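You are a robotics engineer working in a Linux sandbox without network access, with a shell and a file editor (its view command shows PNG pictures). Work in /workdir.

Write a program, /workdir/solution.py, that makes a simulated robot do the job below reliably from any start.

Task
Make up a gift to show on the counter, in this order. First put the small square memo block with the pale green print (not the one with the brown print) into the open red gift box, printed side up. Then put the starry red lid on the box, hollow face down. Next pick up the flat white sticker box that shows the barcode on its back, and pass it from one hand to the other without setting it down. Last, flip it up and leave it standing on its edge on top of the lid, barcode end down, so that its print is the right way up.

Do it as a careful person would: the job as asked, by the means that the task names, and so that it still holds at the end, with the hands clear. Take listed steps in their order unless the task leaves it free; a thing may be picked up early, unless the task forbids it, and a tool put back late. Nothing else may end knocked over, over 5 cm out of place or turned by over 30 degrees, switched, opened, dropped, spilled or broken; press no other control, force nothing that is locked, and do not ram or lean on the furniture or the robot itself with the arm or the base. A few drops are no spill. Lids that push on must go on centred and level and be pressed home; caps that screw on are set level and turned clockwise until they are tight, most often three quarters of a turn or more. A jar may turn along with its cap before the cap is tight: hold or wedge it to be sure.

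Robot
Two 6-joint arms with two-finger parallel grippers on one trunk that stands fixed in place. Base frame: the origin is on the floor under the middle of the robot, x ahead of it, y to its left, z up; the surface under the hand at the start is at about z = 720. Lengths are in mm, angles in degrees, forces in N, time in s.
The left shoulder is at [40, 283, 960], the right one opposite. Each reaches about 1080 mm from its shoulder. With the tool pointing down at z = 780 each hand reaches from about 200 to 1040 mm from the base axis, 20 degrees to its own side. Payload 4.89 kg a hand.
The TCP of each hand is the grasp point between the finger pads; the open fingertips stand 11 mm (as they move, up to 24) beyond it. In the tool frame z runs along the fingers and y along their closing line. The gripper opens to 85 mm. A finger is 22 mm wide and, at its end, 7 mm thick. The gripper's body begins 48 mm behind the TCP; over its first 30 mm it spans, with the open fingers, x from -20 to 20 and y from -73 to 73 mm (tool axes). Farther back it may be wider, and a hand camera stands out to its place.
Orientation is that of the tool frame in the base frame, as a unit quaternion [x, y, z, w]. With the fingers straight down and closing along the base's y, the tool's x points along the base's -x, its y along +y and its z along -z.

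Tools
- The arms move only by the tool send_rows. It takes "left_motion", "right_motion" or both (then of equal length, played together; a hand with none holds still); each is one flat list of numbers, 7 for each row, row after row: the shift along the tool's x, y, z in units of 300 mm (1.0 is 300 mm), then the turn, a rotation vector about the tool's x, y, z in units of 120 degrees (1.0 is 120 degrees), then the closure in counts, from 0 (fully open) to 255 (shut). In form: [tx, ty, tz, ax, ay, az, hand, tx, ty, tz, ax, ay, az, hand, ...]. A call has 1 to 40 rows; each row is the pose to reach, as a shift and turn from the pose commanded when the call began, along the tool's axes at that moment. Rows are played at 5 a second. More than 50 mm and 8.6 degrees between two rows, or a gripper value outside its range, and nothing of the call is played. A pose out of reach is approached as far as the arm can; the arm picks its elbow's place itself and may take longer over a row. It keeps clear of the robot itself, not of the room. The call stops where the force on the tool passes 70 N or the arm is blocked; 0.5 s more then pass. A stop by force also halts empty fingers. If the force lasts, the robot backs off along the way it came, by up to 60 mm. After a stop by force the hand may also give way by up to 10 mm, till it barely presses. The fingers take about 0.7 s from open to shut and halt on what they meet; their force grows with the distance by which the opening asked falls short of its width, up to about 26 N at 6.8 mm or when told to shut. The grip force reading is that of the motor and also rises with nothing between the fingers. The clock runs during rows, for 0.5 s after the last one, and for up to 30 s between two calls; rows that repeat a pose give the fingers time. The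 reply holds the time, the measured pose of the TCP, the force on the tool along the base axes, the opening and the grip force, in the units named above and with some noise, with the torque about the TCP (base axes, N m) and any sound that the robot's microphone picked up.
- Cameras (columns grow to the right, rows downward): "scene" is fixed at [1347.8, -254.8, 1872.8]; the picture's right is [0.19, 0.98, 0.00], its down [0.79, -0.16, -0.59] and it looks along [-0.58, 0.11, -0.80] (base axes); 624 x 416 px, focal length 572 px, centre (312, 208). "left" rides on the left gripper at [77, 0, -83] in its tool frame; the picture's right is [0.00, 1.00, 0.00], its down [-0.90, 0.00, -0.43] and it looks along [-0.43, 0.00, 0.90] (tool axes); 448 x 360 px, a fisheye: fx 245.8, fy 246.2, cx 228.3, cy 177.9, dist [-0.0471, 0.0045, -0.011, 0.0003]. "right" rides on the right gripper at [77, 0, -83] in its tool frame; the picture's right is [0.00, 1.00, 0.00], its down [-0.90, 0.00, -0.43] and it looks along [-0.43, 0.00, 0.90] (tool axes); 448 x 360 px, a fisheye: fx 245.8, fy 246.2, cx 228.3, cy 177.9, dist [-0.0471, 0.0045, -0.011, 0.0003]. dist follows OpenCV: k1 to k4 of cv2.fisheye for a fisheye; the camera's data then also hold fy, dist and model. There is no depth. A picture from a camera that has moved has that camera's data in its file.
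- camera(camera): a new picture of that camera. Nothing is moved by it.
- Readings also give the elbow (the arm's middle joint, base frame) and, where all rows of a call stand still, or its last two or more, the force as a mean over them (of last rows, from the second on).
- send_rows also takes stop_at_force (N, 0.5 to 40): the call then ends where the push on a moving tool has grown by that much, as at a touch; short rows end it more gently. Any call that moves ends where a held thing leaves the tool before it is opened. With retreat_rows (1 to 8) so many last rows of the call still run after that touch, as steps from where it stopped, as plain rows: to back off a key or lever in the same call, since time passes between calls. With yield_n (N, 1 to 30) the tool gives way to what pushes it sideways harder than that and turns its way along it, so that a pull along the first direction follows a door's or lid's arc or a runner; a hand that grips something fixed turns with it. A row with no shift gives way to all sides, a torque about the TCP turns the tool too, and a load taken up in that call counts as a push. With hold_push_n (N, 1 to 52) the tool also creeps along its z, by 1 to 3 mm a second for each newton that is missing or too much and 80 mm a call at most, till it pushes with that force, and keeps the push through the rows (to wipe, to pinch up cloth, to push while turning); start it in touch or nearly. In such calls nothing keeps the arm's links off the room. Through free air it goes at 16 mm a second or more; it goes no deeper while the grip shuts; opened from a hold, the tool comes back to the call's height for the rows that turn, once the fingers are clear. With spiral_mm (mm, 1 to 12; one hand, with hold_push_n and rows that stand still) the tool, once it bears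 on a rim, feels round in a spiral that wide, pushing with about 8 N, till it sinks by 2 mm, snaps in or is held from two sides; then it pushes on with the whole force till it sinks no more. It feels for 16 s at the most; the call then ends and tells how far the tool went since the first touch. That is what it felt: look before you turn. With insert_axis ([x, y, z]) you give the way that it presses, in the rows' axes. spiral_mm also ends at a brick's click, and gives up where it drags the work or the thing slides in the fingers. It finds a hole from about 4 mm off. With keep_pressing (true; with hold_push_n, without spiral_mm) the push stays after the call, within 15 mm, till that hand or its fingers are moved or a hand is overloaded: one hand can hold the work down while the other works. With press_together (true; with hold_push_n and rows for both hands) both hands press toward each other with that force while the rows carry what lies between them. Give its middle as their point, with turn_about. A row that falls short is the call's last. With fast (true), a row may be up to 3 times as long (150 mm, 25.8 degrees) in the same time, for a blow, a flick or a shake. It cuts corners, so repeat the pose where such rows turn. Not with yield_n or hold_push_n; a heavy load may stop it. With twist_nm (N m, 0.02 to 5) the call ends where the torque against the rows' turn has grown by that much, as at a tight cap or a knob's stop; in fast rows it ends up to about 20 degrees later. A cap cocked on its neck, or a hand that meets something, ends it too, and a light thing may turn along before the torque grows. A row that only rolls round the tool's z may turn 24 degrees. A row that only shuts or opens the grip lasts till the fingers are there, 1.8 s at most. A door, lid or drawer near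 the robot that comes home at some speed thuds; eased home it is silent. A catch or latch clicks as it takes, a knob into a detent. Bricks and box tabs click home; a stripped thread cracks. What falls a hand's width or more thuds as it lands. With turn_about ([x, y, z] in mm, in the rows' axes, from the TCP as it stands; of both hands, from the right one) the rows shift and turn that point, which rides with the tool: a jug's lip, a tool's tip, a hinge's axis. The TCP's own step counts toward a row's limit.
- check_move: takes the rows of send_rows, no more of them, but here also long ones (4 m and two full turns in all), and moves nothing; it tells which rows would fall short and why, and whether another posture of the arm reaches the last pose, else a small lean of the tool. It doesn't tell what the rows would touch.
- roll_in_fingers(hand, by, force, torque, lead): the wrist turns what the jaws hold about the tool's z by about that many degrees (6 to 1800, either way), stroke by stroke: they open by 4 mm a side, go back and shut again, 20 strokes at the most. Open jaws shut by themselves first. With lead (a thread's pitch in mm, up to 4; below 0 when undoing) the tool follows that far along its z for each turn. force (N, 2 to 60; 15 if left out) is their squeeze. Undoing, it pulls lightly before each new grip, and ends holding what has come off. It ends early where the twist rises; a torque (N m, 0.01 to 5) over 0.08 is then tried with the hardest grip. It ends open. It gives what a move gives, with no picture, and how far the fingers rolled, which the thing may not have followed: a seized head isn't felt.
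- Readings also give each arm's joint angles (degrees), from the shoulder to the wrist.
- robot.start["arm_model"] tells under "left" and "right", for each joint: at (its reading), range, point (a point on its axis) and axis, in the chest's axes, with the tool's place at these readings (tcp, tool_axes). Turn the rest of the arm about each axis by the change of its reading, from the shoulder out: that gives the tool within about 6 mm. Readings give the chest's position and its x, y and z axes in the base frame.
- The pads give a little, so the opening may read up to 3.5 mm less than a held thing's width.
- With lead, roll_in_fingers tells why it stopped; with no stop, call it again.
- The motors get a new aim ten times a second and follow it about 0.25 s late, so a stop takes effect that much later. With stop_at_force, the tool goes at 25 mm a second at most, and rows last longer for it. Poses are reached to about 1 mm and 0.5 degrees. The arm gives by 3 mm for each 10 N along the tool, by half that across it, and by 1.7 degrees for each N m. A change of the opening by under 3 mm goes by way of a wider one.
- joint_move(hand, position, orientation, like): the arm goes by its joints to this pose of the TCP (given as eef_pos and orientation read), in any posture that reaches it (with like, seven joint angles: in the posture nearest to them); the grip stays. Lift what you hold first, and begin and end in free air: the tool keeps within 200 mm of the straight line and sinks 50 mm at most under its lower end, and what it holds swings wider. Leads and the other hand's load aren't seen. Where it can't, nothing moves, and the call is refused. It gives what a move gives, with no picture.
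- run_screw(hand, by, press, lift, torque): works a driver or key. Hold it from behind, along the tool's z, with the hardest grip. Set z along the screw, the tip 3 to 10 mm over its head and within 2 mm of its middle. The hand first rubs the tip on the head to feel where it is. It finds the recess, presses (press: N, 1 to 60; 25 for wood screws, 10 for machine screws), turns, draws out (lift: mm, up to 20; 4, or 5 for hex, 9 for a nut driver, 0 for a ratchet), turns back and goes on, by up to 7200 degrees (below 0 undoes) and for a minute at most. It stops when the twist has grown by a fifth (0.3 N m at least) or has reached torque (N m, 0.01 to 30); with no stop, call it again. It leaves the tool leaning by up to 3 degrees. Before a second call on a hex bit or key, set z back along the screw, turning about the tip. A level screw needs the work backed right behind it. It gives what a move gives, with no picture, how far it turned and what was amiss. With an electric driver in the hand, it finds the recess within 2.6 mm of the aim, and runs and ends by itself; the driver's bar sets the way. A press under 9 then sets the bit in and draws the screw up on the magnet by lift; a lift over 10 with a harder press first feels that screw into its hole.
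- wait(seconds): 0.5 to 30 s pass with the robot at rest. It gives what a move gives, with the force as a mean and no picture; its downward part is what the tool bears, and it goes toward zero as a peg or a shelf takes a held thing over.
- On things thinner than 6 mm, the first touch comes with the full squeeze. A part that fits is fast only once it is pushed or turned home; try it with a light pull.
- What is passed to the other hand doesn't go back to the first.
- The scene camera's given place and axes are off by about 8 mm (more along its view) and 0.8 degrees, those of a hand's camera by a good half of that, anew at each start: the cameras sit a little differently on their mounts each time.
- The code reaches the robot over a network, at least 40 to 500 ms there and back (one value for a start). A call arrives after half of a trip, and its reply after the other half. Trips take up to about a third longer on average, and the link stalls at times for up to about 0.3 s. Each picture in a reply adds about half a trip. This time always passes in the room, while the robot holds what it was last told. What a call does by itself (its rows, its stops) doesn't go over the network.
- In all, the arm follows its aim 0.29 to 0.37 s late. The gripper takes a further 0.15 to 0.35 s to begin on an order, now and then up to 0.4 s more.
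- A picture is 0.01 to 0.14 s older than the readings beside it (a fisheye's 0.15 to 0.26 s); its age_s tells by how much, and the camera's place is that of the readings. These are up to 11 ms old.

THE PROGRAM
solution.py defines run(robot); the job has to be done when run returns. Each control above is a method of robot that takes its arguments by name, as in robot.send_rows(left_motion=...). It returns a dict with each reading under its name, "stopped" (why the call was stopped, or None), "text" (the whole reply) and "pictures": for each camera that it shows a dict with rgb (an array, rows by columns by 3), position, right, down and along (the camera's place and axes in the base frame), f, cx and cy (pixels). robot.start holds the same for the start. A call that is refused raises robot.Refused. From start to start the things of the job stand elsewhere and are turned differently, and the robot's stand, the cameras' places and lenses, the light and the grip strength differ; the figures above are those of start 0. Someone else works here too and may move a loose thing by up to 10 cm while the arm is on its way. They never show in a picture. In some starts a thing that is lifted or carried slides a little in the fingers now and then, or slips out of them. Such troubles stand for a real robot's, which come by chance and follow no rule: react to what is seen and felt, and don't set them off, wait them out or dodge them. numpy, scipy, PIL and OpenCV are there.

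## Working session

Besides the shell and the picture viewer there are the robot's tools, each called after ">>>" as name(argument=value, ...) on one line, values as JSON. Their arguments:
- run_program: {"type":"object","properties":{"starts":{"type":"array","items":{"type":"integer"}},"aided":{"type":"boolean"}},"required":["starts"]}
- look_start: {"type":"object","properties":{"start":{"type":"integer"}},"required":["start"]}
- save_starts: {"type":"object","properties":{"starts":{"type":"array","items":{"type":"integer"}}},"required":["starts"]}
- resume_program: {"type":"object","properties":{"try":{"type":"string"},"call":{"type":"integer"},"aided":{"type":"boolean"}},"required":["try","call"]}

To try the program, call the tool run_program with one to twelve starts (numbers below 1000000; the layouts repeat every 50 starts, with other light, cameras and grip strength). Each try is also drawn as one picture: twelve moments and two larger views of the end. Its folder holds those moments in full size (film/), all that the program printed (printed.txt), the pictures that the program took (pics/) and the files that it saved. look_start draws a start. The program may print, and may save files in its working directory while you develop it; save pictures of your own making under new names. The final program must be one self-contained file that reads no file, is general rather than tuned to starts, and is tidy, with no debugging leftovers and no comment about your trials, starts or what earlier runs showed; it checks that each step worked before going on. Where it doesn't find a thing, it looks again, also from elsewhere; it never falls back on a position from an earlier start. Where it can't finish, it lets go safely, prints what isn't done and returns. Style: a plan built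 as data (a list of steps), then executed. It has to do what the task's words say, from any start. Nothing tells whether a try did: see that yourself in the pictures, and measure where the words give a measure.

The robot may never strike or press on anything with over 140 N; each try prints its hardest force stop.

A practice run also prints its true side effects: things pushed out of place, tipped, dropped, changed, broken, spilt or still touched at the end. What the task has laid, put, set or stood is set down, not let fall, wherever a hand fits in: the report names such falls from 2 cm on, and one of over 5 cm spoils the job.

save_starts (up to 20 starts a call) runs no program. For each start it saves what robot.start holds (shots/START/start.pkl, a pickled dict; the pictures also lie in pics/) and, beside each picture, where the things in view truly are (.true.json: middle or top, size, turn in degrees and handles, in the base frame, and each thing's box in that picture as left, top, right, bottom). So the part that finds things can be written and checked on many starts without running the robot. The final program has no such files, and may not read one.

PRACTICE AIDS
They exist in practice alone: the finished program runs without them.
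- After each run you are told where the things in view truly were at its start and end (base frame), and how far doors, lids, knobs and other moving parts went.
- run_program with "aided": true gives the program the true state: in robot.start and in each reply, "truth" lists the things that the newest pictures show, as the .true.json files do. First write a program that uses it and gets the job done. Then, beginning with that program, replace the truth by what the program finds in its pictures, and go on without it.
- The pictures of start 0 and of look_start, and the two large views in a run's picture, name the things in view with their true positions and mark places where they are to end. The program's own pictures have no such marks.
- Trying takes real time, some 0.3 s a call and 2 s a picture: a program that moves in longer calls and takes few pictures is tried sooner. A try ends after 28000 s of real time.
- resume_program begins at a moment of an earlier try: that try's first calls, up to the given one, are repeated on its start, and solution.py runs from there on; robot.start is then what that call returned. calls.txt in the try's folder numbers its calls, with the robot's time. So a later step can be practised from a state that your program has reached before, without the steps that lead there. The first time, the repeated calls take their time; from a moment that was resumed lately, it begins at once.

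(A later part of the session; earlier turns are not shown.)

```bash
cd /workdir; cat src/p3_scene.py; cat src/p2_vision.py
```

```text
# ------------------------------------------------------------------ reading the prints

# The dark marks (top, bottom, left, right, weight) on the green memo block's front and on its back.
FLOWERS = [(29, 36, 5, 12, 1.2), (46, 52, 6, 12, 0.8), (50, 56, 26, 32, 0.9), (4, 56, 46, 52, 0.45),
           (19, 42, 54, 59, 0.7), (2, 18, 10, 16, 0.3)]
BARCODE = [(28, 55, 4, 13, 1.0), (4, 20, 5, 11, 0.9), (13, 46, 55, 58, 0.4), (4, 55, 24, 47, 0.12)]


def against_paper(face):
    return face / np.maximum(cv2.morphologyEx(face, cv2.MORPH_CLOSE, np.ones((25, 25), np.uint8)), 1)


def starriness(views, name, T):
    """The share of a lid's top that small bright spots take."""
    spots = [cv2.morphologyEx(face[..., 1], cv2.MORPH_TOPHAT, np.ones((21, 21), np.uint8)) > 35
             for face in faces_of(views, name, T, margin=14)]
    return max([0.0] + [mask.mean() for mask in spots])


def memo_ink(views, T):
    """For each good picture of a memo block's face, its tones against the paper."""
    inks = []
    for face in faces_of(views, MEMO, T):
        paper = np.median(face, axis=(0, 1))
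        if 0.5 < paleness(paper) < 1.3:
            face[spread_by(redness(face) > 0.25, 9)] = paper
            inks.append(against_paper(face))
    return inks


def likeness(inks, marks):
    """How well the print agrees with these marks, whichever way it is turned."""
    model = np.zeros(inks[0].shape[:2], np.float32)
    for top, bottom, left, right, weight in marks:
        model[top:bottom, left:right] = weight
    model, ink = (cv2.GaussianBlur(image, (0, 0), 2) - cv2.GaussianBlur(image, (0, 0), 6)
                  for image in (model, 1 - np.mean(inks, axis=0)[..., 1]))
    return max(cv2.matchTemplate(np.rot90(ink, k).copy(), model[1:-1, 1:-1], cv2.TM_CCOEFF_NORMED).max()
               for k in range(4))


def barcode_ahead(views, T):
    """Above zero if the sticker box's barcode lies toward T's x, below if the other way."""
    ahead = behind = 0.0
    for face in faces_of(views, STICKER, T):
        ink = 1 - against_paper(face[..., 1])
        ahead, behind = ahead + ink[107:127, 63:103].mean(), behind + ink[::-1, ::-1][107:127, 63:103].mean()
    return (ahead - behind) / (ahead + behind + 0.04)


def panel_ahead(views, T):
    """As barcode_ahead for the sticker box's gaudy front, told by the side of its red panel; else zero."""
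    for face in faces_of(views, STICKER, T)[:1]:
        tones = redness(cv2.GaussianBlur(face, (0, 0), 2.5))
        if (tones - cv2.GaussianBlur(tones, (0, 0), 9)).std() > 0.032:
            return 4 * (tones[28:-28, -35:].mean() - tones[28:-28, :35].mean())
    return 0.0


def memo_facing(views, side, behind):
    """Which way the green memo block lies, going by the face on `side`: its front or its back."""
    inks = memo_ink(views, side)
    if not inks:
        return None
    front, back = likeness(inks, FLOWERS), likeness(inks, BARCODE)
    if back > max(front, 0.62):
        return behind
    pixels = [ink.reshape(-1, 3) for ink in inks]
    r, g, _ = np.mean([tones[np.argsort(tones[:, :2].sum(axis=1))[:40]] for tones in pixels], axis=(0, 1))
    greenish = g < 0.98 and r - g < 0.07 * (1.01 - g)
    return side if greenish and front > max(back + 0.05, 0.5) else None


def sticker_facing(views, side, behind):
    """Which way the sticker box lies, going by the face on `side`."""
    for facing, ahead in ((behind, panel_ahead(views, side)), (side, barcode_ahead(views, side))):
        if abs(ahead) > 0.15:
            return facing @ pose(axes=turn(Z, 180 * (ahead < 0)))
    return None


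def as_printed(views, name, T):
    """T turned to agree with the thing's print, or None if the print is not that thing's."""
    if name in RED:
        return T if name == BOX or starriness(views, name, T) > 0.07 else None
    facing = memo_facing if name == MEMO else sticker_facing
    upper, lower = sorted([T, T @ pose(axes=OVERTURNED)], key=lambda side: -side[2, 2])
    found = facing(views, upper, lower)
    return facing(views, lower, upper) if found is None else found


# ------------------------------------------------------------------------- the counter


def counter_edge(views):
    """The counter's near edge: its x on the base's y = 0 line and its slope."""
    grid = plan_grid((380, 760, -450, 350), COUNTER, 2.0)
    bright, seen = plan_view(views, grid, lambda v: np.log(v.rgb[..., 0] + 20))
    step = np.clip(bright[4:] - bright[:-4], -0.3, 0.3) * seen[4:] * seen[:-4]
    ys = grid[0, :, 1]
    best = (-np.inf, 0.0, 0.0)
    for slope in np.tan(np.radians(np.arange(-12, 12.1, 0.5))):
        rows = np.arange(len(step))[:, None] + slope * ys / 2
        lines = ndimage.map_coordinates(step, [rows, np.indices(rows.shape)[1]], order=1).mean(axis=1)
        lines = ndimage.gaussian_filter1d(lines, 1.0)
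        best = max(best, (lines.max(), grid[lines.argmax() + 2, 0, 0], slope))
    if best[0] < 0.08:
        raise Trouble("the counter's edge is not seen")
    return pose([best[1], 0, COUNTER], turn(Z, -np.degrees(np.arctan(best[2]))))


def open_ground(view, things, edge):
    """For each pixel, the height down to which its ray is known to be free."""
    r, g, b = np.moveaxis(view.rgb, -1, 0)
    wooden = (r > 0.9 * g) & (b < 0.96 * g) & (g > 40) & (view.redness < 0.12) & (view.clear > 0)
    shade = 125 * np.log(cv2.GaussianBlur(view.rgb, (0, 0), 0.8) + 30)
    slopes = [np.int16(cv2.Sobel(shade, -1, *order)) for order in ((1, 0), (0, 1))]
    smooth = wooden & ~spread_by(cv2.Canny(*slopes, 20, 50, L2gradient=True), 3)
    patches, count = ndimage.label(ndimage.binary_opening(smooth, np.ones((3, 3))))
    cells = view.read(patches.astype(np.float32), np.round(view.project(plan_grid(AREA, COUNTER, 8.0))))
    areas = np.bincount(cells.astype(int).ravel(), minlength=count + 1) * 8.0**2
    bare = spread_by((areas > 180.0**2)[patches] & (patches > 0), 5)

    floor = np.zeros(np.add(bare.shape, 2), bool)
    pixels = np.round(view.project(carried(edge, plan_grid((-500, 10, -900, 900), 0, 3.0)))).astype(int)
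    floor[tuple(np.clip(pixels[..., ::-1] + 1, 0, np.add(bare.shape, 1)).T)] = True
    bare |= spread_by(floor[1:-1, 1:-1], 5) & wooden

    ground = np.where(bare, COUNTER, np.inf).astype(np.float32)
    for name, T in things.items():
        rim = carried(T, 1.06 * LATTICE * SIZE[name])
        inside = view.hull(rim) * view.clear > 0
        ground[inside] = np.minimum(ground[inside], rim[:, 2].max())
    return cv2.morphologyEx(ground, cv2.MORPH_OPEN, np.ones((5, 5), np.uint8))


class Clutter:
    """Whatever else stands on the counter: the space through which no picture sees it bare."""

    EXTENT = (440.0, 1200.0, -780.0, 780.0)
    VOXEL = 7.0
    HEIGHT = 290.0
    OVERHANG = 0.2

    def __init__(self, views, things, edge):
        grounds = [open_ground(view, things, edge) for view in views]

        def free_rays(grid):
            return sum(cv2.remap(ground, np.float32(view.project(grid)), None, cv2.INTER_NEAREST,
                                 borderValue=np.inf) <= grid[..., 2] for view, ground in zip(views, grounds))

        base = plan_grid(self.EXTENT, COUNTER + 10, self.VOXEL)
        rays = sum(view.read(view.clear, view.project(base)) for view in views)
        feet = (free_rays(base) <= 0.25 * rays) & (carried(inverse(edge), base)[..., 0] > 0)
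        for name, T in things.items():
            feet &= (np.abs(carried(inverse(T), base)[..., :2]) > SIZE[name][:2] / 2 + 8).any(axis=-1)
        feet = ndimage.binary_opening(feet, np.ones((3, 3)))
        aside = ndimage.distance_transform_edt(~feet) * self.VOXEL
        layers = [feet] + [(free_rays(base + Z * rise) == 0) & (aside <= self.OVERHANG * rise)
                           for rise in np.arange(self.VOXEL, self.HEIGHT, self.VOXEL)]
        full = np.stack(layers + [np.zeros_like(feet)] * 12, axis=-1)
        labels, _ = ndimage.label(full)
        full &= np.isin(labels, labels[..., 0])
        self.origin = base[0, 0]
        self.field = self.VOXEL * np.float32(np.where(
            full, 0.5 - ndimage.distance_transform_edt(full), ndimage.distance_transform_edt(~full) - 0.5))

    def distance(self, points):
        index = (points - self.origin) / self.VOXEL
        inside = np.clip(index, 0, np.array(self.field.shape) - 1)
        distance = ndimage.map_coordinates(self.field, np.moveaxis(inside, -1, 0), order=1)
        beyond = self.VOXEL * np.linalg.norm(index - inside, axis=-1)
        return np.where(distance > 0, np.hypot(distance, beyond), distance)


# --------------------------------------------------------------------------- pictures

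FISHEYE_RIM = 0.97
FLAT = np.array([30.0, 30.0, 0.0, 0.0, 0.0, 20.0])
LOOSE = np.array([20.0, 20.0, 20.0, 12.0, 12.0, 12.0])
MOUNT_SPREAD = np.array([4.0, 4.0, 4.0, 0.5, 0.5, 0.5])


def redness(rgb):
    r, g, b = np.moveaxis(rgb, -1, 0)
    return np.minimum(r - 2 * g + b, 2 * (r - g)) / (r + 15)


def paleness(rgb):
    return rgb[..., 2] / (rgb[..., :2].max(axis=-1) + 8)


def spread_by(mask, pixels):
    return cv2.dilate(mask.astype(np.uint8), np.ones((pixels, pixels), np.uint8)) > 0


class View:
    """One picture. `mounts` holds each camera's correction, `cover` the balls in its way."""

    def __init__(self, camera, picture, mounts, cover):
        self.camera, self.lens, self.mounts = camera, picture, mounts
        axes = np.stack([picture[k] for k in ("right", "down", "along")], axis=1)
        self.given = pose(picture["position"], Rotation.from_matrix(axes).as_matrix())
        self.rgb = np.asarray(picture["rgb"], np.float32)
        self.redness, self.paleness = redness(self.rgb), paleness(self.rgb)
        self.clear = self.uncovered(cover)

    def frame(self, mount=None):
        return nudged(self.given, self.mounts[self.camera] if mount is None else mount)

    def project(self, points, mount=None):
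        """Pixels of points; those outside the lens's field land far off the picture."""
        T, lens = self.frame(mount), self.lens
        p = (points - place(T)) @ T[:3, :3]
        off = np.maximum(np.hypot(p[..., 0], p[..., 1]), 1e-9)
        angle = np.minimum(np.arctan2(off, p[..., 2]), 1.4)
        if lens.get("model") == "fisheye":
            radius = angle * np.polyval([*lens["dist"][::-1], 1.0], np.minimum(angle, 1.1) ** 2)
        else:
            radius = np.tan(angle)
        scale = [lens["f"], lens.get("fy", lens["f"])]
        return p[..., :2] * (radius / off)[..., None] * scale + [lens["cx"], lens["cy"]]

    def uncovered(self, cover):
        lens, T = self.lens, self.frame()
        mask = np.ones(self.rgb.shape[:2], np.uint8)
        if lens.get("model") == "fisheye":
            rows, columns = np.indices(mask.shape)
            mask[np.hypot(columns - lens["cx"], rows - lens["cy"]) > FISHEYE_RIM * lens["f"] * 0.95] = 0
        rays = cover[:, :3] - place(T)
        ranges = np.linalg.norm(rays, axis=1)
        for pixel, ray, far, radius in zip(self.project(cover[:, :3]), rays, ranges, cover[:, 3]):
            if far > radius + 15 and ray @ T[:3, 2] > 0.3 * far:
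                size = lens["f"] * np.arcsin(min((radius + 3) / far, 0.9)) + 2
                cv2.circle(mask, (int(pixel[0]), int(pixel[1])), int(size), 0, -1)
        mask[:2] = mask[-2:] = mask[:, :2] = mask[:, -2:] = 0
        return cv2.morphologyEx(mask, cv2.MORPH_OPEN, np.ones((11, 11), np.uint8)).astype(np.float32)

    def hull(self, points):
        """The pixels that a convex body with these corners covers."""
        return cv2.fillConvexPoly(np.zeros_like(self.clear), cv2.convexHull(np.int32(self.project(points))), 1) > 0

    def past_walls(self, box):
        """The same view without what the open box's near walls hide."""
        corners, view = LATTICE * SIZE[BOX], copy(self)
        walls = self.hull(carried(box, corners)) & ~self.hull(carried(box, corners[corners[:, 2] > 0]))
        view.clear = self.clear * ~spread_by(walls, 3)
        return view

    @staticmethod
    def read(image, pixels):
        """The image's values at a two-dimensional array of pixels."""
        return cv2.remap(image, pixels.astype(np.float32), None, cv2.INTER_LINEAR)


# ------------------------------------------------------------------ fitting the things


@dataclass
class Edges:
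    """Points on a thing's edges (in its own frame) and where a picture shows them."""

    view: View
    points: np.ndarray
    normals: np.ndarray
    pixels: np.ndarray
    directions: np.ndarray
    sought: int

    def errors(self, T, mount=None):
        return dot(self.view.project(carried(T, self.points), mount) - self.pixels, self.normals)


def outline(name, eye, whole):
    """Points and directions along the thing's silhouette, or else its broad face's border."""
    half = SIZE[name] / 2
    points, directions = [np.zeros((0, 3))], [np.zeros((0, 3))]
    for along, first, second in ((0, 1, 2), (1, 0, 2), (2, 0, 1)):
        for s1, s2 in product((-1, 1), repeat=2):
            seen1, seen2 = s1 * eye[first] > half[first], s2 * eye[second] > half[second]
            if (seen1 != seen2) if whole else (seen2 and along != 2):
                p = np.zeros((int(half[along] // 3), 3))
                p[:, along] = np.linspace(5 - half[along], half[along] - 5, len(p))
                p[:, first], p[:, second] = s1 * half[first], s2 * half[second]
                if name == GIFT:
                    p[p[:, 2] < half[2] - SIZE[LID][2], :2] *= SIZE[BOX][:2] / SIZE[LID][:2]
                points.append(p)
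                directions.append(np.tile(np.eye(3)[along], (len(p), 1)))
    return np.concatenate(points), np.concatenate(directions)


def find_edges(view, name, T, reach):
    """Seeks the thing's edges within `reach` pixels of where the pose T puts them."""
    red = name in RED
    white = not red and T[2, 2] > 0.7
    points, directions = outline(name, carried(inverse(T), place(view.frame())[None])[0], not white)
    if not len(points):
        return Edges(view, points, np.zeros((0, 2)), np.zeros((0, 2)), directions, 0)
    pixels = view.project(carried(T, points))
    normals = unit(view.project(carried(T, points + directions)) - pixels)[:, ::-1] * [1, -1]
    inward = points * [0.9, 0.9, 1.0 if white else 0.9]
    normals *= np.sign(dot(normals, pixels - view.project(carried(T, inward))))[:, None]
    offsets = np.arange(-reach - 3, reach + 3.1, 0.5)
    lines = pixels[:, None] + offsets[:, None] * normals[:, None]
    visible = view.read(view.clear, lines).min(axis=1) > 0.99
    colours = view.read(view.rgb, lines)
    steps = (colours[:, :-2] - colours[:, 2:])[:, 3:-3]
    fall, fitting = np.linalg.norm(steps, axis=-1), True
    if red:
        tone = view.read(view.redness, lines)
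        inner, outer = tone[:, :-8], tone[:, 8:]
        fitting = (inner > 0.03) & (outer < np.minimum(inner - 0.06, 0.16))
        visible &= outer.min(axis=1) < 0.16
    elif white:
        fitting = (view.read(view.paleness, lines)[:, :-8] > 0.68) & (colours[:, :-8, 2] > 72)
        fall = steps[..., 2]
    offsets = offsets[4:-4]
    merit = np.where(fitting & (np.abs(offsets) <= reach), fall, 0) / (1 + (offsets / (1.5 * reach)) ** 2)
    best = np.clip(merit.argmax(axis=1), 2, len(offsets) - 3)
    rows = np.arange(len(best))
    window = best[:, None] + np.arange(-2, 3)
    weights = np.maximum(fall[rows[:, None], window] - 0.4 * fall[rows, best][:, None], 0) + 1e-9
    shift = (weights * offsets[window]).sum(axis=1) / weights.sum(axis=1)
    good = visible & (merit[rows, best] > 6.5)
    found = pixels + shift[:, None] * normals
    return Edges(view, points[good], normals[good], found[good], directions[good], int(visible.sum()))


def robust_fit(errors, spread, scale):
    """The parameters, each about `spread` from zero, that make errors(parameters) small."""
    x, free = np.zeros(len(spread)), np.flatnonzero(spread)
    e = errors(x)
    slopes = np.stack([(errors(0.01 * np.eye(len(x))[i]) - e) / 0.01 for i in free], axis=1)
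    for _ in range(6):
        weights = 1 / (1 + (e / scale) ** 2)
        prior = 1 / spread[free] ** 2
        normal = slopes.T @ (slopes * weights[:, None]) + np.diag(prior)
        x[free] -= np.linalg.solve(normal, slopes.T @ (weights * e) + prior * x[free])
        e = errors(x)
    return x


@dataclass
class Fit:
    """A pose and how the pictures bear it out.

    Of the outline's points that are in sight (`sought`), the share `support` lies on an
    edge; `firmness` counts these along whichever of its two main directions has fewer.
    """

    pose: np.ndarray
    support: float
    firmness: int
    sought: int

    @property
    def sure(self):
        return self.support > 0.68 and self.firmness >= 8

    @property
    def refuted(self):
        return self.support < 0.5 and self.sought > 25


def judge(views, name, T):
    slacks = [np.hypot(1.1, view.lens["f"] / np.linalg.norm(place(T) - place(view.frame()))) for view in views]
    edges = [find_edges(view, name, T, round(slack) + 2) for view, slack in zip(views, slacks)]
    held = np.concatenate([e.directions[np.abs(e.errors(T)) < slack] for e, slack in zip(edges, slacks)])
    sought = sum(e.sought for e in edges)
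    return Fit(T, len(held) / max(sought, 1), int(held.sum(axis=0)[:2].min()), sought)


def freedom(T, leaning=LOOSE):
    """How a thing at rest may be off its pose: along level ground, unless it leans."""
    up = np.abs(T[2, :3])
    return np.concatenate([30.0 * (up < 0.5), 20.0 * (up > 0.5)]) if up.max() > 0.9999 else leaning


def fit_thing(views, name, T, spread, reaches=(9, 5, 3, 2)):
    for reach in reaches:
        edges = [find_edges(view, name, T, reach) for view in views]

        def errors(step):
            return np.concatenate([e.errors(nudged(T, step)) for e in edges])

        T = nudged(T, robust_fit(errors, spread, reach / 4))
    return judge(views, name, T)


def calibrate(views, things, cameras, reaches):
    """Adjusts the cameras' mounts and the things' poses till all pictures agree."""
    mounts, names = views[0].mounts, list(things)
    spread = np.concatenate([np.tile(MOUNT_SPREAD, len(cameras)), np.tile(FLAT, len(names)), [1.0, 1.0]])
    for reach in reaches:
        edges = [(name, find_edges(view, name, things[name], reach)) for name in names for view in views]

        def unpack(x):
            blocks = x[:-2].reshape(-1, 6)
            return ({c: mounts[c] + b for c, b in zip(cameras, blocks)},
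                    {n: nudged(things[n], b) for n, b in zip(names, blocks[len(cameras):])})

        def errors(x):
            new_mounts, poses = unpack(x)
            bleed = {name: x[-1 if name in RED else -2] for name in names}
            drift = [new_mounts[c] / MOUNT_SPREAD for c in cameras]
            return np.concatenate(
                [e.errors(poses[n], new_mounts.get(e.view.camera)) + bleed[n] for n, e in edges] + drift)

        new_mounts, poses = unpack(robust_fit(errors, spread, reach / 4))
        mounts.update(new_mounts)
        things.update(poses)


# ------------------------------------------------------------------ finding the things

CELL = 4.0
AREA = (440.0, 1200.0, -700.0, 560.0)


def plan_grid(area, z, cell=CELL):
    x, y = np.meshgrid(np.arange(area[0], area[1], cell), np.arange(area[2], area[3], cell), indexing="ij")
    return np.stack([x, y, np.full_like(x, z)], axis=-1)


def plan_view(views, grid, image_of):
    """The mean of the pictures as they fall on a level grid, and where any of them does."""
    total, weight = 0.0, 1e-6
    for view in views:
        pixels = view.project(grid)
        nearness = (400 / np.linalg.norm(grid - place(view.frame()), axis=-1)) ** 2
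        share = view.read(view.clear, pixels) * nearness
        total, weight = total + share * view.read(image_of(view), pixels), weight + share
    return (total / weight).astype(np.float32), (weight > 0.02).astype(np.float32)


def oblong(size, yaw, grow):
    reach = int((np.hypot(*size[:2]) / 2 + 16) / CELL)
    cells = np.moveaxis(np.mgrid[-reach:reach + 1, -reach:reach + 1], 0, -1) * CELL
    beyond = (np.abs(cells @ turn(Z, yaw)[:2, :2]) - size[:2] / 2 - grow).max(axis=-1)
    return np.clip(0.5 - beyond / CELL, 0, 1).astype(np.float32)


@dataclass
class Bed:
    """Where a thing may rest: an area of a plane, and the thing's axes in that plane's frame."""

    ground: np.ndarray
    area: tuple
    rest: np.ndarray


OPEN_COUNTER = Bed(pose(COUNTER * Z), AREA, UPRIGHT)


def bed_under(name, T, reach=250.0):
    rest = max(RESTS, key=lambda rest: rest[2] @ T[2, :3])
    ground = backed(T @ pose(axes=rest.T), np.abs(rest[2]) @ SIZE[name] / 2)
    return Bed(ground, (-reach, reach, -reach, reach), rest)


def beds_after_fall(name, others):
    """Every way in which a thing may have landed: on the counter, on another thing or against it."""
    near = (-170.0, 170.0, -170.0, 170.0)
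    beds = [replace(OPEN_COUNTER, rest=rest) for rest in RESTS[:4]]
    for other, T in others.items():
        height = place(T)[2] + SIZE[other][2] / 2 - COUNTER
        top = pose([*place(T)[:2], COUNTER + height], turn(Z, heading(T)))
        beds += [Bed(top, near, rest) for rest in RESTS[:4]]
        for side, slope, rest in product(range(0, 360, 90), (15, 27, 40, 55, 72), RESTS[:2]):
            if 0.4 < height / np.sin(np.radians(slope)) / SIZE[name][0] < 1.15:
                out = turn(Z, side) @ X
                beds += [Bed(top @ pose(out * SIZE[other] / 2, turn(Z, side) @ turn(Y, way * slope)), near, rest)
                         for way in ((1, -1) if (name, other) == (MEMO, BOX) else (1,))]
    return beds


def rough_places(views, name, bed, count):
    """Scores and poses where an oblong of the thing's size and colour stands out on the bed."""
    size = np.abs(bed.rest) @ SIZE[name]
    grid = plan_grid(bed.area, size[2])
    plan, seen = plan_view(views, carried(bed.ground, grid), lambda view: (
        np.clip((view.redness - 0.02) * 7, 0, 1) if name in RED
        else np.clip((view.paleness - 0.6) * 3, 0, 1) * np.clip(view.rgb[..., 2] / 100 - 0.3, 0, 1)))

    def mean(kernel):
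        shown, total = (cv2.filter2D(m, -1, kernel, borderType=cv2.BORDER_CONSTANT) for m in (seen, plan * seen))
        return total / np.maximum(shown, 0.6 * kernel.sum() + 0.01)

    yaws = np.arange(0, 90 if size[0] == size[1] else 180, 5)
    scores = np.stack([mean(oblong(size, yaw, -1) - oblong(size, yaw, -17))
                       - mean(oblong(size, yaw, 12) - oblong(size, yaw, 2))
                       + 0.3 * mean(oblong(size, yaw, -17)) for yaw in yaws])
    best, found = scores.max(axis=0), []
    while len(found) < count and best.max() > 0.2:
        i, j = np.unravel_index(best.argmax(), best.shape)
        axes = turn(Z, yaws[scores[:, i, j].argmax()]) @ bed.rest
        found.append((best[i, j], bed.ground @ pose(grid[i, j] * [1, 1, 0.5], axes)))
        best[np.linalg.norm(grid - grid[i, j], axis=-1) < 0.7 * SIZE[name][1]] = 0
    return found


def faces_of(views, name, T, margin=5):
    """The face on T's z axis, a pixel to the mm, from the sharpest pictures that show it."""
    a, b, c = SIZE[name] / 2
    grid, faces = plan_grid((margin - a, a - margin, margin - b, b - margin), c, 1.0), []
    for view in views:
        eye = carried(inverse(T), place(view.frame())[None])[0]
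        pixels = view.project(carried(T, grid))
        shown = view.read(view.clear, pixels) > 0.99
        if shown.mean() > 0.7 and unit(eye)[2] > 0.25:
            face = view.read(view.rgb, pixels)
            face[~shown] = np.median(face[shown], axis=0)
            faces.append((shown.mean() ** 4 * view.lens["f"] ** 2 * eye[2] / np.linalg.norm(eye) ** 3, face))
    return [face for _, face in sorted(faces, key=lambda pair: -pair[0])[:3]]
```

```bash
cd /workdir; cat src/p8_steps.py
```

```text
# ------------------------------------------------------------------------ looking round


def seek_memo_closely(work, views):
    """Reads the print of each white square from close by, where bright light washes out less of it."""
    squares = [fit.pose for fit in candidates(views, MEMO, [OPEN_COUNTER], work.scene.things) if fit.sure]
    for square, hand in sorted(product(squares, HANDS), key=lambda pair: apart(pair[0], PARKED[pair[1]])[0]):
        work.go_look(hand, square, 210)
        T = as_printed(work.look([hand]), MEMO, square)
        work.park(hand)
        if T is not None:
            return T
    raise Trouble("the memo block is not found")


def survey(work):
    """Finds the things and maps the counter; the scene camera counts only if it agrees with the others."""
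    if work.scene:
        work.park(*HANDS)
    views, overview = work.survey_views()
    things, edge = make_out(views), counter_edge(views)
    if MEMO not in things:
        work.scene = Scene(things, edge, Clutter(views, things, edge))
        things[MEMO] = seek_memo_closely(work, views)
    calibrate([*views, overview], things, ["scene"], (16, 9, 5, 3, 2))
    if sum(judge([overview], name, T).sure for name, T in things.items()) > 2:
        views.append(overview)
    else:
        work.arms.distrusted.add("scene")
    LOG("scene camera", work.arms.distrusted, overview.clear.mean(), [judge([overview], name, T) for name, T in things.items()])
    work.scene = Scene(things, edge, Clutter(views, things, edge))


def scene_is_known(work):
    return work.scene is not None and MEMO in work.scene.things


# ---------------------------------------------------------------------- the memo block


def pick_up_memo(work):
    scene = work.scene
    places = places_in_box(scene)
    faults = scene.snugness(MEMO, places)
    move = easiest([move for hand in HANDS for move in ways_to(scene, memo_holds(hand), places, faults)],
                   "take the memo block")
    if move.kind == "slide":
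        return work.slide(move)
    (hand, (grip, _)), = move.holds.way(move.index).items()
    work.park(OTHER[hand])
    opening = MEMO_SPAN + 3 if in_box(scene.things[MEMO], scene.things[BOX]) else JAW
    work.travel(hand, backed(scene.things[MEMO] @ grip, HOVER), opening)
    if work.glance(MEMO, [hand]):
        work.arms.move({hand: backed(scene.things[MEMO] @ grip, 35)}, 20)
        work.feel_way({hand: scene.things[MEMO] @ grip})
        work.grasp(hand, MEMO, scene.things[MEMO])
        work.arms.move({hand: shifted(work.arms.tool(hand), RISE * Z)}, 15)
        work.check_grip(hand)
        if move.kind == "shift":
            work.put_down(hand, move.target)


def pack_memo(work):
    scene, hand = work.scene, work.holder(MEMO)
    if hand is None:
        return pick_up_memo(work)
    move = work.best_place(hand, places_in_box(scene), 0.0, MEMO_SPAN)
    if move.strain > 3 * AGAIN:
        return work.put_aside(hand)
    work.travel(hand, work.tool_for(hand, shifted(move.target, (RISE + 10) * Z)))
    if work.glance(BOX, [hand]):
        target = min(places_in_box(scene), key=lambda T: sum(apart(T, move.target)))
        work.arms.move({hand: work.tool_for(hand, shifted(target, RISE * Z))}, 10)
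        work.touch_down(hand, work.tool_for(hand, target), 20)
        work.let_go(hand, target, MEMO_RELEASE)
        work.memo_laid = True


def memo_is_packed(work):
    """Whether the memo block has been set down, and is seen to lie in the box with its green print up."""
    things = work.scene.things
    if not work.memo_laid:
        return False
    hand = min(HANDS, key=lambda hand: np.linalg.norm(place(work.arms.tool(hand)) - place(things[BOX])))
    work.go_look(hand, things[BOX])
    views = work.look([hand])
    work.locate(BOX, views)
    work.lost.add(MEMO)
    if not work.locate(MEMO, views):
        work.find_lost()
    work.memo_laid = things[MEMO][2, 2] > 0.9 and in_box(things[MEMO], things[BOX])
    if work.memo_laid:
        del things[MEMO]
    return work.memo_laid


# ----------------------------------------------------------------------------- the lid

SQUEEZE = {"hold_push_n": 16, "press_together": True}
BEARING = 3.5


def lid_route(scene, holds, start, target):
    """The freest way to carry the lid to just over the target: its strain and its corners."""
    options = []
    for height, nearer in product((RISE + 10, RISE + 30, RISE + 60), (0, 60, 130)):
        first, last = (shifted(on_counter(LID, T), height * Z) for T in (start, target))
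        ways = [first, shifted(between(first, last, 0.5), -nearer * X), last]
        route = np.concatenate([between(A, B, np.linspace(0, 1, 10)) for A, B in zip(ways, ways[1:])])
        strain = holds.strain(scene, route)[0] + scene.crowding(moved_balls(route, thing_balls(LID)), [LID])
        jump = max(np.abs(np.diff(joints(hand, route @ grips[0]), axis=0)).max() for hand, grips in holds.grips.items())
        options.append((strain.max() + NEVER * (jump > 45) + (height + nearer - RISE) / 150,
                        [*ways, shifted(target, 28 * Z)]))
    return min(options, key=lambda option: option[0])


def held_lid(work):
    return between(*(work.load_pose(hand) for hand in HANDS), 0.5)


def spread_hands(work, lid, by):
    outward = work.across(lid) * by
    work.arms.move_off({hand: shifted(work.arms.tool(hand), MIRROR[hand][1] * outward) for hand in HANDS}, 3)


def carry_lid(work, target, mm=4.0):
    """Carries the lid between the hands, a few rows at a time, as long as it stays there."""
    while True:
        starts = {hand: work.load_pose(hand) for hand in HANDS}
        distance, angle = np.max([apart(work.arms.tool(hand), work.tool_for(hand, target)) for hand in HANDS], axis=0)
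        rows = int(max(distance / mm, angle / 2)) + 2
        shares = np.arange(1, rows + 1)[:10] / rows
        paths = {hand: work.tool_for(hand, between(start, target, shares)) for hand, start in starts.items()}
        work.arms.play(paths, **SQUEEZE)
        if not work.squeezing():
            raise Trouble("the lid slipped from between the hands")
        if max(apart(work.arms.tool(hand), path[-1])[0] for hand, path in paths.items()) > 8:
            raise Trouble("the lid cannot be carried further")
        if rows <= len(shares):
            return


def squeeze_lid(work, way):
    """Takes the lid between the hands; tells whether it was still where it was planned for."""
    arms, things = work.arms, work.scene.things
    for hand in sorted(HANDS, key=lambda hand: np.linalg.norm(place(arms.tool(hand)) - place(things[LID]))):
        work.travel(hand, shifted(things[LID], RISE * Z) @ way[hand][0], way[hand][1])
    if not work.glance(LID, HANDS):
        return False
    lid = things[LID]
    arms.move({hand: shifted(lid, 30 * Z) @ grip for hand, (grip, _) in way.items()}, 15)
    work.feel_way({hand: lid @ grip for hand, (grip, _) in way.items()})
    work.confirm(LID, HANDS)
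    spread_hands(work, lid, 2 - LID_GAP)
    arms.stay(HANDS, 8, **SQUEEZE)
    felt = {hand: shifted(arms.tool(hand) @ inverse(grip), MIRROR[hand][1] * (LID_GAP + 0.5) * work.across(lid))
            for hand, (grip, _) in way.items()}
    LOG("squeezed", [err(T, lid) for T in felt.values()])
    if apart(*felt.values())[0] > 7:
        spread_hands(work, lid, LID_GAP)
        raise Trouble("the lid is not between the hands")
    broad = [T for hand, T in felt.items() if way[hand][1]]
    off = inverse(lid) @ between(broad[0], broad[-1], 0.5)
    for hand in HANDS:
        work.take(hand, LID, lid @ pose(place(off) * [1, 1, 0], turn(Z, heading(off))))
    return True


def follow_lid(work):
    """Measures how far the lid has slid sideways between the hands."""
    lid = held_lid(work)
    sideways = np.abs(np.cross(Z, work.across(lid) @ lid[:3, :3])).round()
    views = work.arms.look(HANDS)
    fit = fit_thing(views, LID, lid, np.array([*(10 * sideways), 0, 0, 0]), (20, 10, 5, 3))
    LOG("in hand", err(fit.pose, lid), fit)
    if fit.support > 0.5:
        for hand in HANDS:
            work.take(hand, LID, work.load_pose(hand) @ inverse(lid) @ fit.pose)


def lower_lid(work, target, top):
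    """Lowers the lid from `top` over the target till it bears; gives that height and the wrench."""
    carry_lid(work, shifted(target, top * Z), 2)
    free = work.arms.wrench(place(target))
    for height in np.arange(top - 3.5, -10, -3.5):
        carry_lid(work, shifted(target, height * Z), 2)
        load = work.arms.wrench(place(target)) - free
        if load[2] > BEARING:
            LOG("lay", height, load.round(1), err(held_lid(work), target))
            return height, load
    raise Trouble("nothing bears the lid")


def release_lid(work, at):
    work.loads.clear()
    work.scene.things[LID] = at
    spread_hands(work, at, LID_GAP + 3)
    work.arms.move_off({hand: shifted(work.arms.tool(hand), RISE * Z) for hand in HANDS}, 15)


def lay_lid(work, target):
    lower_lid(work, target, 12)
    release_lid(work, target)


def ease_over_rim(work, seat):
    """Lowers the lid onto the box, edging toward the side where it bears on the rim."""
    for _ in range(7):
        height, load = lower_lid(work, seat, SIZE[LID][2] + 4)
        if height < 7:
            return seat
        carry_lid(work, shifted(seat, (SIZE[LID][2] + 4) * Z), 2)
        seat = shifted(seat, 1.7 * unit(np.array([-load[4], load[3], 0])))
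    raise Trouble("the lid does not go over the rim")


def bring_lid(work, target):
    for corner in lid_route(work.scene, work.hold_on(LID), held_lid(work), target)[1]:
        carry_lid(work, corner)


def put_lid_aside(work):
    scene, hold = work.scene, work.hold_on(LID)
    spots = free_spots(scene, LID)
    detours = np.array([apart(held_lid(work), spot) for spot in spots]) @ [1 / 200, 1 / 60]
    moves = best_moves(hold.lifting_strain(scene, spots) + detours, "put", hold, spots, 6)
    for move in moves:
        move.strain += lid_route(scene, hold, held_lid(work), move.target)[0]
    target = easiest(moves, "set the lid down").target
    bring_lid(work, target)
    lay_lid(work, target)


def seat_lid(work, seat):
    """With the lid held over the box: makes sure that the box is still there, and lays the lid on it."""
    things = work.scene.things
    follow_lid(work)
    work.notice_moves(work.look(["scene"]))
    if min(sum(apart(T, seat)) for T in seats_on(things[BOX])) > 6:
        raise Trouble("the gift box has been moved")
    release_lid(work, ease_over_rim(work, seat))
    things[GIFT] = on_counter(GIFT, things.pop(LID))
    del things[BOX]


def nudge_box(work, move):
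    """Draws the open box a little way over the counter by one of its walls."""
    arms, things = work.arms, work.scene.things
    (hand, (grip, opening)), = move.holds.way(move.index).items()
    work.park(OTHER[hand])
    work.travel(hand, backed(things[BOX] @ grip, HOVER), opening)
    if work.glance(BOX, [hand]):
        arms.move({hand: backed(things[BOX] @ grip, 35)}, 20)
        work.feel_way({hand: things[BOX] @ grip})
        arms.grip(hand, 0.0)
        work.box_nudged = True
        arms.move({hand: shifted(move.target @ grip, Z)}, 4, 2)
        things[BOX] = move.target
        arms.grip(hand, opening)
        work.withdraw(hand)


def measure_box(work):
    views = []
    for hand in sorted(HANDS, key=lambda hand: -apart(work.arms.tool(hand), PARKED[hand])[0]):
        work.park(OTHER[hand])
        work.go_look(hand, work.scene.things[BOX], 260)
        views += work.look([hand])
    if not work.locate(BOX, views):
        work.miss(BOX)


def put_lid_on(work):
    scene, holds = work.scene, lid_holds()
    if work.holder(LID):
        return put_lid_aside(work)
    measure_box(work)
    work.park(*HANDS)
    moves = ways_to(scene, holds, seats_on(scene.things[BOX]))
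    for move in moves:
        if move.kind != "slide" and move.strain < TOO_TIGHT:
            move.strain += lid_route(scene, move.holds[[move.index]], scene.things[LID], move.target)[0] / 2
    if not work.box_nudged and min(move.strain for move in moves) > AGAIN:
        moves += box_nudges(scene, holds)
    move = easiest(moves, "bring the lid to the box")
    if move.kind == "slide":
        work.slide(move)
    elif move.kind == "nudge":
        nudge_box(work, move)
    elif squeeze_lid(work, move.holds.way(move.index)):
        bring_lid(work, move.target)
        (seat_lid if move.kind == "put" else lay_lid)(work, move.target)


def lid_is_on(work):
    if GIFT not in work.scene.things:
        return False
    work.glance(GIFT, HANDS)
    return True


def press_lid(work):
    """Presses on the lid's middle; a lid that stays proud is put on anew."""
    scene, arms, things = work.scene, work.arms, work.scene.things
    if GIFT not in things:
        return put_lid_on(work)
    gift, moves = on_counter(GIFT, things[GIFT]), []
    for hand in HANDS:
        holds = top_holds(GIFT, gift, hand)
        tools = gift @ holds.grips[hand]
        swing = np.abs(joints(hand, tools) - joints(hand, arms.tool(hand))).max(axis=-1)
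        faults = 3 * (1 + tools[:, 2, 2]) + swing / 300
        moves += best_moves(holds.lifting_strain(scene, gift[None]) + faults[:, None], "press", holds, gift[None])
    move = easiest(moves, "press the lid")
    (hand, (grip, opening)), = move.holds.way(move.index).items()
    work.park(OTHER[hand])
    work.travel(hand, backed(gift @ grip, HOVER), opening)
    if not work.glance(GIFT, [hand]):
        return
    goal = on_counter(GIFT, things[GIFT]) @ grip
    arms.move({hand: shifted(goal, 30 * Z)}, 20)
    work.touch_down(hand, goal, 22)
    arms.stay([hand], 8, hold_push_n=12)
    work.lid_home = place(arms.tool(hand))[2] < place(goal)[2] + 2
    LOG("proud", place(arms.tool(hand))[2] - place(goal)[2])
    arms.move_off({hand: shifted(arms.tool(hand), 20 * Z)}, 8)
    work.withdraw(hand)
    if not work.lid_home:
        things[BOX] = on_counter(BOX, things.pop(GIFT))
        things[LID] = shifted(things[BOX] @ LID_ON_BOX, 9 * Z)
        work.miss(LID)


def lid_is_home(work):
    return work.lid_home


# --------------------------------------------------------------------- the sticker box


def standing_faults(scene, holds):
    """For each pinch, the strain of the best way to stand the sticker box on the lid with it."""
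    (grips,) = holds.grips.values()
    stands, faults = stands_on_lid(scene)
    along, aside, _ = place(grips).T
    lever = (aside / 60) ** 2 + 2 * (np.maximum(along + 55, 0) / 60) ** 2
    return (holds.lifting_strain(scene, stands) + faults).min(axis=1) + lever


def giving_faults(hand, holds):
    """For each pinch, how much it is in the way of the other hand at the box's top end."""
    along, aside, _ = place(holds.grips[hand]).T
    slant = holds.grips[hand][:, 1, 2]
    own_side = MIRROR[hand][1]
    return (along < -50) * (np.maximum(42 - own_side * aside, 0) / 30 + np.maximum(own_side * slant + 0.4, 0))


def taking_strain(scene, holds, poses):
    """The strain of pinching the sticker box where it lies, more so where the wrist has to rise beside something."""
    (grips,) = holds.grips.values()
    wrists = place(backed(poses @ grips[:, None], HAND_LENGTH)) + 150 * Z
    return holds.lifting_strain(scene, poses) + 5 * np.maximum(1 - scene.clutter.distance(wrists) / 250, 0)


def ways_to_pinch(scene, receiver):
    """Pinches on the sticker box where it is, and slides that bring it to where it can be pinched."""
    sticker = scene.things[STICKER]
    inside = carried(inverse(scene.edge), place(sticker)[None])[0, 0]
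    offsets = np.array([scene.edge[:3, :3] @ [OVER_EDGE - inside, aside, 0] for aside in range(-400, 401, 40)])
    targets, tight = slid(scene, STICKER, offsets)
    moves, onward = [], []
    for hand in HANDS:
        holds = sticker_holds(hand)
        faults = standing_faults(scene, holds) if hand == receiver else (
            giving_faults(hand, holds) + 4 * AGAIN * (receiver is not None))
        moves += best_moves(taking_strain(scene, holds, sticker[None]) + faults[:, None], "pinch", holds, sticker[None])
        onward.append((taking_strain(scene, holds, targets) + faults[:, None]).min(axis=0))
    if not lies_on_counter(STICKER, sticker):
        return moves + slides_off(scene, STICKER)
    faults = np.min(onward, axis=0) + tight + np.linalg.norm(offsets, axis=1) / 150 + AGAIN
    return moves * int(inside < OVER_EDGE + 10) + slides(scene, STICKER, targets, faults)


def pick_up_sticker(work):
    """Slides the sticker box till it stands out over the counter's edge, and pinches it there."""
    scene, arms = work.scene, work.arms
    sticker = scene.things[STICKER]
    move = easiest(ways_to_pinch(scene, work.receiver), "take the sticker box")
    if move.kind == "slide":
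        return work.slide(move)
    (hand, (grip, opening)), = move.holds.way(move.index).items()
    work.park(OTHER[hand])
    work.travel(hand, backed(sticker @ grip, PINCH_APPROACH), opening)
    work.go_look(OTHER[hand], sticker, 330)
    if work.glance(STICKER, [OTHER[hand]]):
        work.park(OTHER[hand])
        arms.move({hand: backed(scene.things[STICKER] @ grip, PINCH_APPROACH - 10)}, 10)
        work.feel_way({hand: scene.things[STICKER] @ grip})
        work.grasp(hand, STICKER, scene.things[STICKER])
        arms.move({hand: shifted(arms.tool(hand), 50 * Z)}, 10)
        work.check_grip(hand)


def sticker_is_held(work):
    return work.holder(STICKER) is not None


def choose_meeting(work, giver, poses):
    """The best of these poses to pass the sticker box at, and the other hand's pinch."""
    scene, taker = work.scene, OTHER[giver]
    offer = inverse(work.loads[giver][1])
    holds = sticker_holds(taker)
    grippers = (moved_balls(grips, gripper_balls(PINCH_OPENING)) for grips in (holds.grips[taker], offer))
    faults = standing_faults(scene, holds) + strain_of(room_between(*grippers, wary=10))
    usable = np.argsort(faults)[:70]
    pairs = Holds.of(STICKER, [{giver: (offer, PINCH_OPENING), **holds.way(index)} for index in usable])
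    own = scene.crowding(moved_balls(poses, thing_balls(STICKER))) + (place(poses)[:, 2] - COUNTER) / 200
    reach = strain_of(joint_room(joints(taker, poses @ pairs.grips[taker][:, None])) / 25) + faults[usable, None]
    near = np.argsort(own + scene.strain(giver, poses @ offer, PINCH_OPENING) + reach.min(axis=0))[:100]
    poses, own = poses[near], own[near]
    stages = [pairs, *(pairs.backed(hand, PINCH_APPROACH) for hand in HANDS)]
    table = np.max([stage.strain(scene, poses) for stage in stages], axis=0) + reach[:, near] + own
    return easiest(best_moves(table, "pass", pairs, poses), "pass the sticker box")


def pass_sticker(work):
    scene, arms = work.scene, work.arms
    if not sticker_is_held(work):
        return pick_up_sticker(work)
    giver = work.holder(STICKER)
    taker = OTHER[giver]
    rest = UPRIGHT if work.load_pose(giver)[2, 2] > 0 else OVERTURNED
    poses = np.array([scene.edge @ pose([x, y, z], turn(Z, yaw) @ rest) for x, y, z, yaw in product(
        (60, 120, 180, 240), range(-200, 201, 50), (120, 160, 210, 240), range(0, 360, 15))])
    work.park(taker)
    work.travel(giver, work.tool_for(giver, choose_meeting(work, giver, poses).target))
    work.go_look(taker, work.load_pose(giver), 330)
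    work.follow_sticker(giver)
    move = choose_meeting(work, giver, work.load_pose(giver)[None])
    grip, opening = move.holds.way(move.index)[taker]
    work.travel(taker, backed(move.target @ grip, PINCH_APPROACH), opening)
    work.check_grip(giver)
    work.feel_way({taker: move.target @ grip})
    work.grasp(taker, STICKER, work.load_pose(giver))
    work.receiver = taker
    del work.loads[giver]
    arms.grip(giver, opening)
    arms.move_off({giver: backed(arms.tool(giver), PINCH_APPROACH)}, 12)


def sticker_is_passed(work):
    return work.receiver is not None


def stand_sticker(work):
    scene, hand = work.scene, work.receiver
    if work.holder(STICKER) != hand:
        return pass_sticker(work)
    other = OTHER[hand]
    work.park(other)
    move = work.best_place(hand, *stands_on_lid(scene), PINCH_OPENING)
    if move.strain > TOO_TIGHT:
        return work.put_aside(hand)
    work.travel(hand, work.tool_for(hand, shifted(move.target, 45 * Z)))
    work.go_look(other, move.target, 340)
    if work.glance(GIFT, [other]):
        target = min(stands_on_lid(scene)[0], key=lambda T: apart(T, move.target)[1])
        work.follow_sticker(hand)
        work.arms.move({hand: work.tool_for(hand, shifted(target, 35 * Z))}, 8, 3)
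        work.touch_down(hand, work.tool_for(hand, target), 20)
        work.confirm(GIFT, [other])
        work.let_go(hand, target, PINCH_OPENING)


def sticker_stands(work):
    """Whether the sticker box is seen to stand on the lid with its barcode end down."""
    things = work.scene.things

    def in_place(T):
        return T[2, 0] < -0.99 and apart(T, stands_on_lid(work.scene)[0][0])[0] < 20

    if STICKER not in things or not in_place(things[STICKER]):
        return False
    work.park(work.receiver)
    work.go_look(OTHER[work.receiver], things[STICKER], 340)
    fit = fit_thing(work.look(CAMERAS), STICKER, things[STICKER], freedom(things[STICKER]))
    LOG("stands", err(fit.pose, things[STICKER]), fit)
    if fit.support < 0.55 or not in_place(fit.pose):
        work.miss(STICKER)
    return True


# ---------------------------------------------------------------------------- the plan


def clear_hands(work):
    """Sets down whatever is still held, and takes the hands away."""
    if work.holder(LID):
        put_lid_aside(work)
    for hand in list(work.loads):
        work.put_aside(hand)
    work.park(*HANDS)


def hands_are_clear(work):
    return all(work.is_parked(hand) for hand in HANDS)


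@dataclass
class Step:
    """`act` is gone through, `goes` times at most, until `done` holds."""

    title: str
    act: Callable
    done: Callable
    goes: int


PLAN = [
    Step("find the things on the counter", survey, scene_is_known, 3),
    Step("put the memo block into the gift box", pack_memo, memo_is_packed, 24),
    Step("put the lid on the gift box", put_lid_on, lid_is_on, 10),
    Step("press the lid home", press_lid, lid_is_home, 8),
    Step("pick up the sticker box", pick_up_sticker, sticker_is_held, 10),
    Step("pass the sticker box to the other hand", pass_sticker, sticker_is_passed, 10),
    Step("stand the sticker box on the lid", stand_sticker, sticker_stands, 10),
    Step("take the hands away", clear_hands, hands_are_clear, 4),
]


def carry_out(step, work, troubles):
    troubled = False
    for _ in range(step.goes):
        try:
            if work.scene:
                if troubled:
                    work.recover()
                work.find_lost()
                if troubled and step.done(work):
                    return True
            troubled = False
            step.act(work)
            if step.done(work):
                return True
        except troubles as trouble:
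            print(f"{step.title}: {trouble}")
            troubled = True
    return False


def run(robot):
    work, troubles = Worker(robot), (Trouble, robot.Refused)
    for index, step in enumerate(PLAN):
        if not carry_out(step, work, troubles):
            if work.scene:
                work.lost.clear()
                carry_out(PLAN[-1], work, troubles)
            print("Not done:", "; ".join(step.title for step in PLAN[index:-1] or PLAN[-1:]))
            return
        for spots in work.scene.shunned.values():
            spots.clear()
    print("The gift is made up.")
```

```bash
cd /workdir; cat src/p5_work.py; python -c "
from PIL import Image
ims=[Image.open('runs/031_start44/pics/'+n) for n in ('048_left.png','060_right.png','071_right.png')]
W=Image.new('RGB',(448*3,360))
for i,m in enumerate(ims): W.paste(m,(448*i,0))
W.save('dev/c44.png')"
```

```text
# ---------------------------------------------------------------------------- planning

NEVER = 100.0
SHUN = 3.0
ARM_WOBBLE = 6.0
EDGE_DOUBT = 4.0
OWN_ARM_GAP = np.array([0.0, 0.0, 0.0, 18.0])
# The robot's own body, as blocks.
TRUNK = [
    (pose([10, 0, 770]), [320, 1080, 70]),
    (pose([0, 0, 370]), [160, 160, 740]),
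    (pose([-110, 0, 1100]), [70, 70, 600]),
]
# How far a route may first draw the tool back and lift it, and likewise at its end.
STAGES = [(0, 0), (0, 80), (0, 180), (0, 300), (90, 0), (90, 170)]
PARKED = {hand: pose(MIRROR[hand] * [420, 470, 1080], DOWN) for hand in HANDS}
# Where the left hand looks from (x, y, z, turn, lean); the right hand mirrors it.
SURVEY = [
    (560, 230, 1130, 0, 15), (780, 480, 1140, 0, 10), (800, 160, 1100, 0, 10),
    (740, 170, 1100, 80, 0), (720, 330, 1120, -70, 10), (790, 200, 1070, -150, 0),
]


def strain_of(room):
    """Zero where there is room enough (one or more), rising steeply to NEVER where there is none."""
    return (1 / np.clip(room, 1 / 11, 1) - 1) ** 2 + np.clip(1 - 11 * room, 0, 40)


def folding(balls):
    """How near a gripper is to its own arm."""
    return strain_of(room_between(balls[..., GRIPPER, :] + OWN_ARM_GAP, balls[..., LONG_LINKS, :]))


class Scene:
    """Where everything is, and how tight a place or a posture would be.

    `shunned` holds the tool poses at which a hand has met trouble during the present step.
    """

    def __init__(self, things, edge, clutter):
        self.things, self.edge, self.clutter = things, edge, clutter
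        self.shunned = {hand: [] for hand in HANDS}

    def crowding(self, balls, without=(), wary=0.0):
        """How near the balls are to the room; `wary` widens the gap that they should keep."""
        centres, radii = balls[..., :3], balls[..., 3]
        blocks = (nudged(self.edge, [500 - EDGE_DOUBT, 0, -500, 0, 0, 0]), [1000, 3000, 1000]), *TRUNK
        distances = [distance_to_block(centres, *block) for block in blocks]
        distances += [distance_to_thing(centres, name, T) - ARM_WOBBLE * (radii > 30)
                      for name, T in self.things.items() if name not in without]
        room = ((np.min(distances, axis=0) - radii) / (1 + radii / 2 + wary)).min(axis=-1)
        gap = (self.clutter.distance(centres) - radii).min(axis=-1) - wary / 2
        return strain_of(room) + 3 * np.maximum(1 - gap / 24, 0) ** 2

    def misgiving(self, hand, T):
        """How near tool poses are to the arm's limits, and to where it has met trouble."""
        offs = [np.sum(((T - spot) / [0.4, 0.4, 0.4, 70]) ** 2, axis=(-1, -2)) for spot in self.shunned[hand]]
        return strain_of(joint_room(joints(hand, T)) / 12) + sum(SHUN * np.exp(-off) for off in offs)

    def strain(self, hand, T, opening, without=(), beside=None, wary=0.0):
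        """How near tool poses bring the arm to its limits, itself, the room and the balls `beside` it."""
        strain = self.misgiving(hand, T)
        able = strain < NEVER
        balls = body_balls(hand, joints(hand, T[able]), np.broadcast_to(opening, able.shape)[able])
        strain[able] += folding(balls) + self.crowding(balls, without, wary)
        if beside is not None:
            strain[able] += strain_of(room_between(balls, beside, wary))
        return strain

    def snugness(self, name, T):
        """The crowding of a thing itself, a little above these poses."""
        return self.crowding(moved_balls(shifted(T, 8 * Z), thing_balls(name)), [name])


def path_by_joints(hand, A, B, shares):
    start, end = joints(hand, A), joints(hand, B)
    return arm_frames(hand, start + np.multiply.outer(shares, end - start))[0]


def routes(hand, start, goal):
    """Routes that keep within the joints' ranges: the effort that each takes, and its poses."""
    def stages(T):
        return [shifted(backed(T, back), up * Z) for back, up in STAGES]

    found, shares = [], np.linspace(0, 1, 80)
    for first, last, via, by_joints in product(stages(start), stages(goal), (0, 1), (0, 1)):
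        ways = [first, *[PARKED[hand]] * via, last]
        legs = [path_by_joints(hand, A, B, shares) if by_joints else between(A, B, shares)
                for A, B in zip(ways, ways[1:])]
        route = np.concatenate([between(start, first, shares), *legs, between(last, goal, shares)])
        q = joints(hand, route)
        swings = np.abs(np.diff(q, axis=0)).max(axis=1)
        if swings.max() < 10 and joint_room(q).min() > min(joint_room(q[[0, -1]]).min(), 3) - 1:
            found.append((swings.sum() / 400, by_joints, route))
    return found


def is_vacant(name, T, others):
    """Whether the thing could be at T without being sunk into the counter or into another thing."""
    core = carried(T, LATTICE * (SIZE[name] - 12))
    return core[:, 2].min() > COUNTER and not any(
        distance_to_thing(core, other, at).min() < 0 or {name, other} <= {*RED} and apart(T, at)[0] < 50
        for other, at in others.items())


def stands_by_box(name, fit, others):
    """Whether this is the memo block on edge in the box or beside it, where the walls may hide its print."""
    return (name == MEMO and BOX in others and fit.support > 0.6 and abs(fit.pose[2, 2]) < 0.7
            and distance_to_block(place(fit.pose), others[BOX], SIZE[BOX]) < 50)


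def candidates(views, name, beds, others):
    """Fits of the thing where something of its size and colour stands out on the beds, the best first."""
    guesses = [guess for bed in beds for guess in rough_places(views, name, bed, max(5, 12 // len(beds)))]
    guesses = [T for _, T in sorted(guesses, key=lambda pair: -pair[0]) if is_vacant(name, T, others)]
    fits = [fit_thing(views, name, T, freedom(T)) for T in guesses[:5 + len(beds) // 2]]
    return sorted(fits, key=lambda fit: -fit.support)


def search(views, name, beds, others, strict=True):
    """The thing's pose on one of the beds, or None; a find that is right side up goes before others."""
    finds = []
    for fit in candidates(views, name, beds, others):
        hidden = stands_by_box(name, fit, others)
        if (fit.sure or hidden or not strict) and is_vacant(name, fit.pose, others):
            T = as_printed(views, name, fit.pose)
            if T is not None or hidden:
                finds.append(fit.pose if T is None else T)
    return max(finds, key=lambda T: T[2, 2] > 0.9, default=None)


def make_out(views):
    """Finds the things, the memo block only if its print is legible, and calibrates the hands' cameras on them."""
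    for strict, names in ((False, (LID, BOX, STICKER)), (True, (LID, BOX, STICKER, MEMO))):
        things = {}
        for name in names:
            T = search(views, name, [OPEN_COUNTER], things, strict)
            if T is not None:
                things[name] = T
            elif strict and name != MEMO:
                raise Trouble(f"the {name} is not found")
        if things:
            calibrate(views, things, HANDS, (3, 2) if strict else (9, 5, 3, 2))
    return things
```

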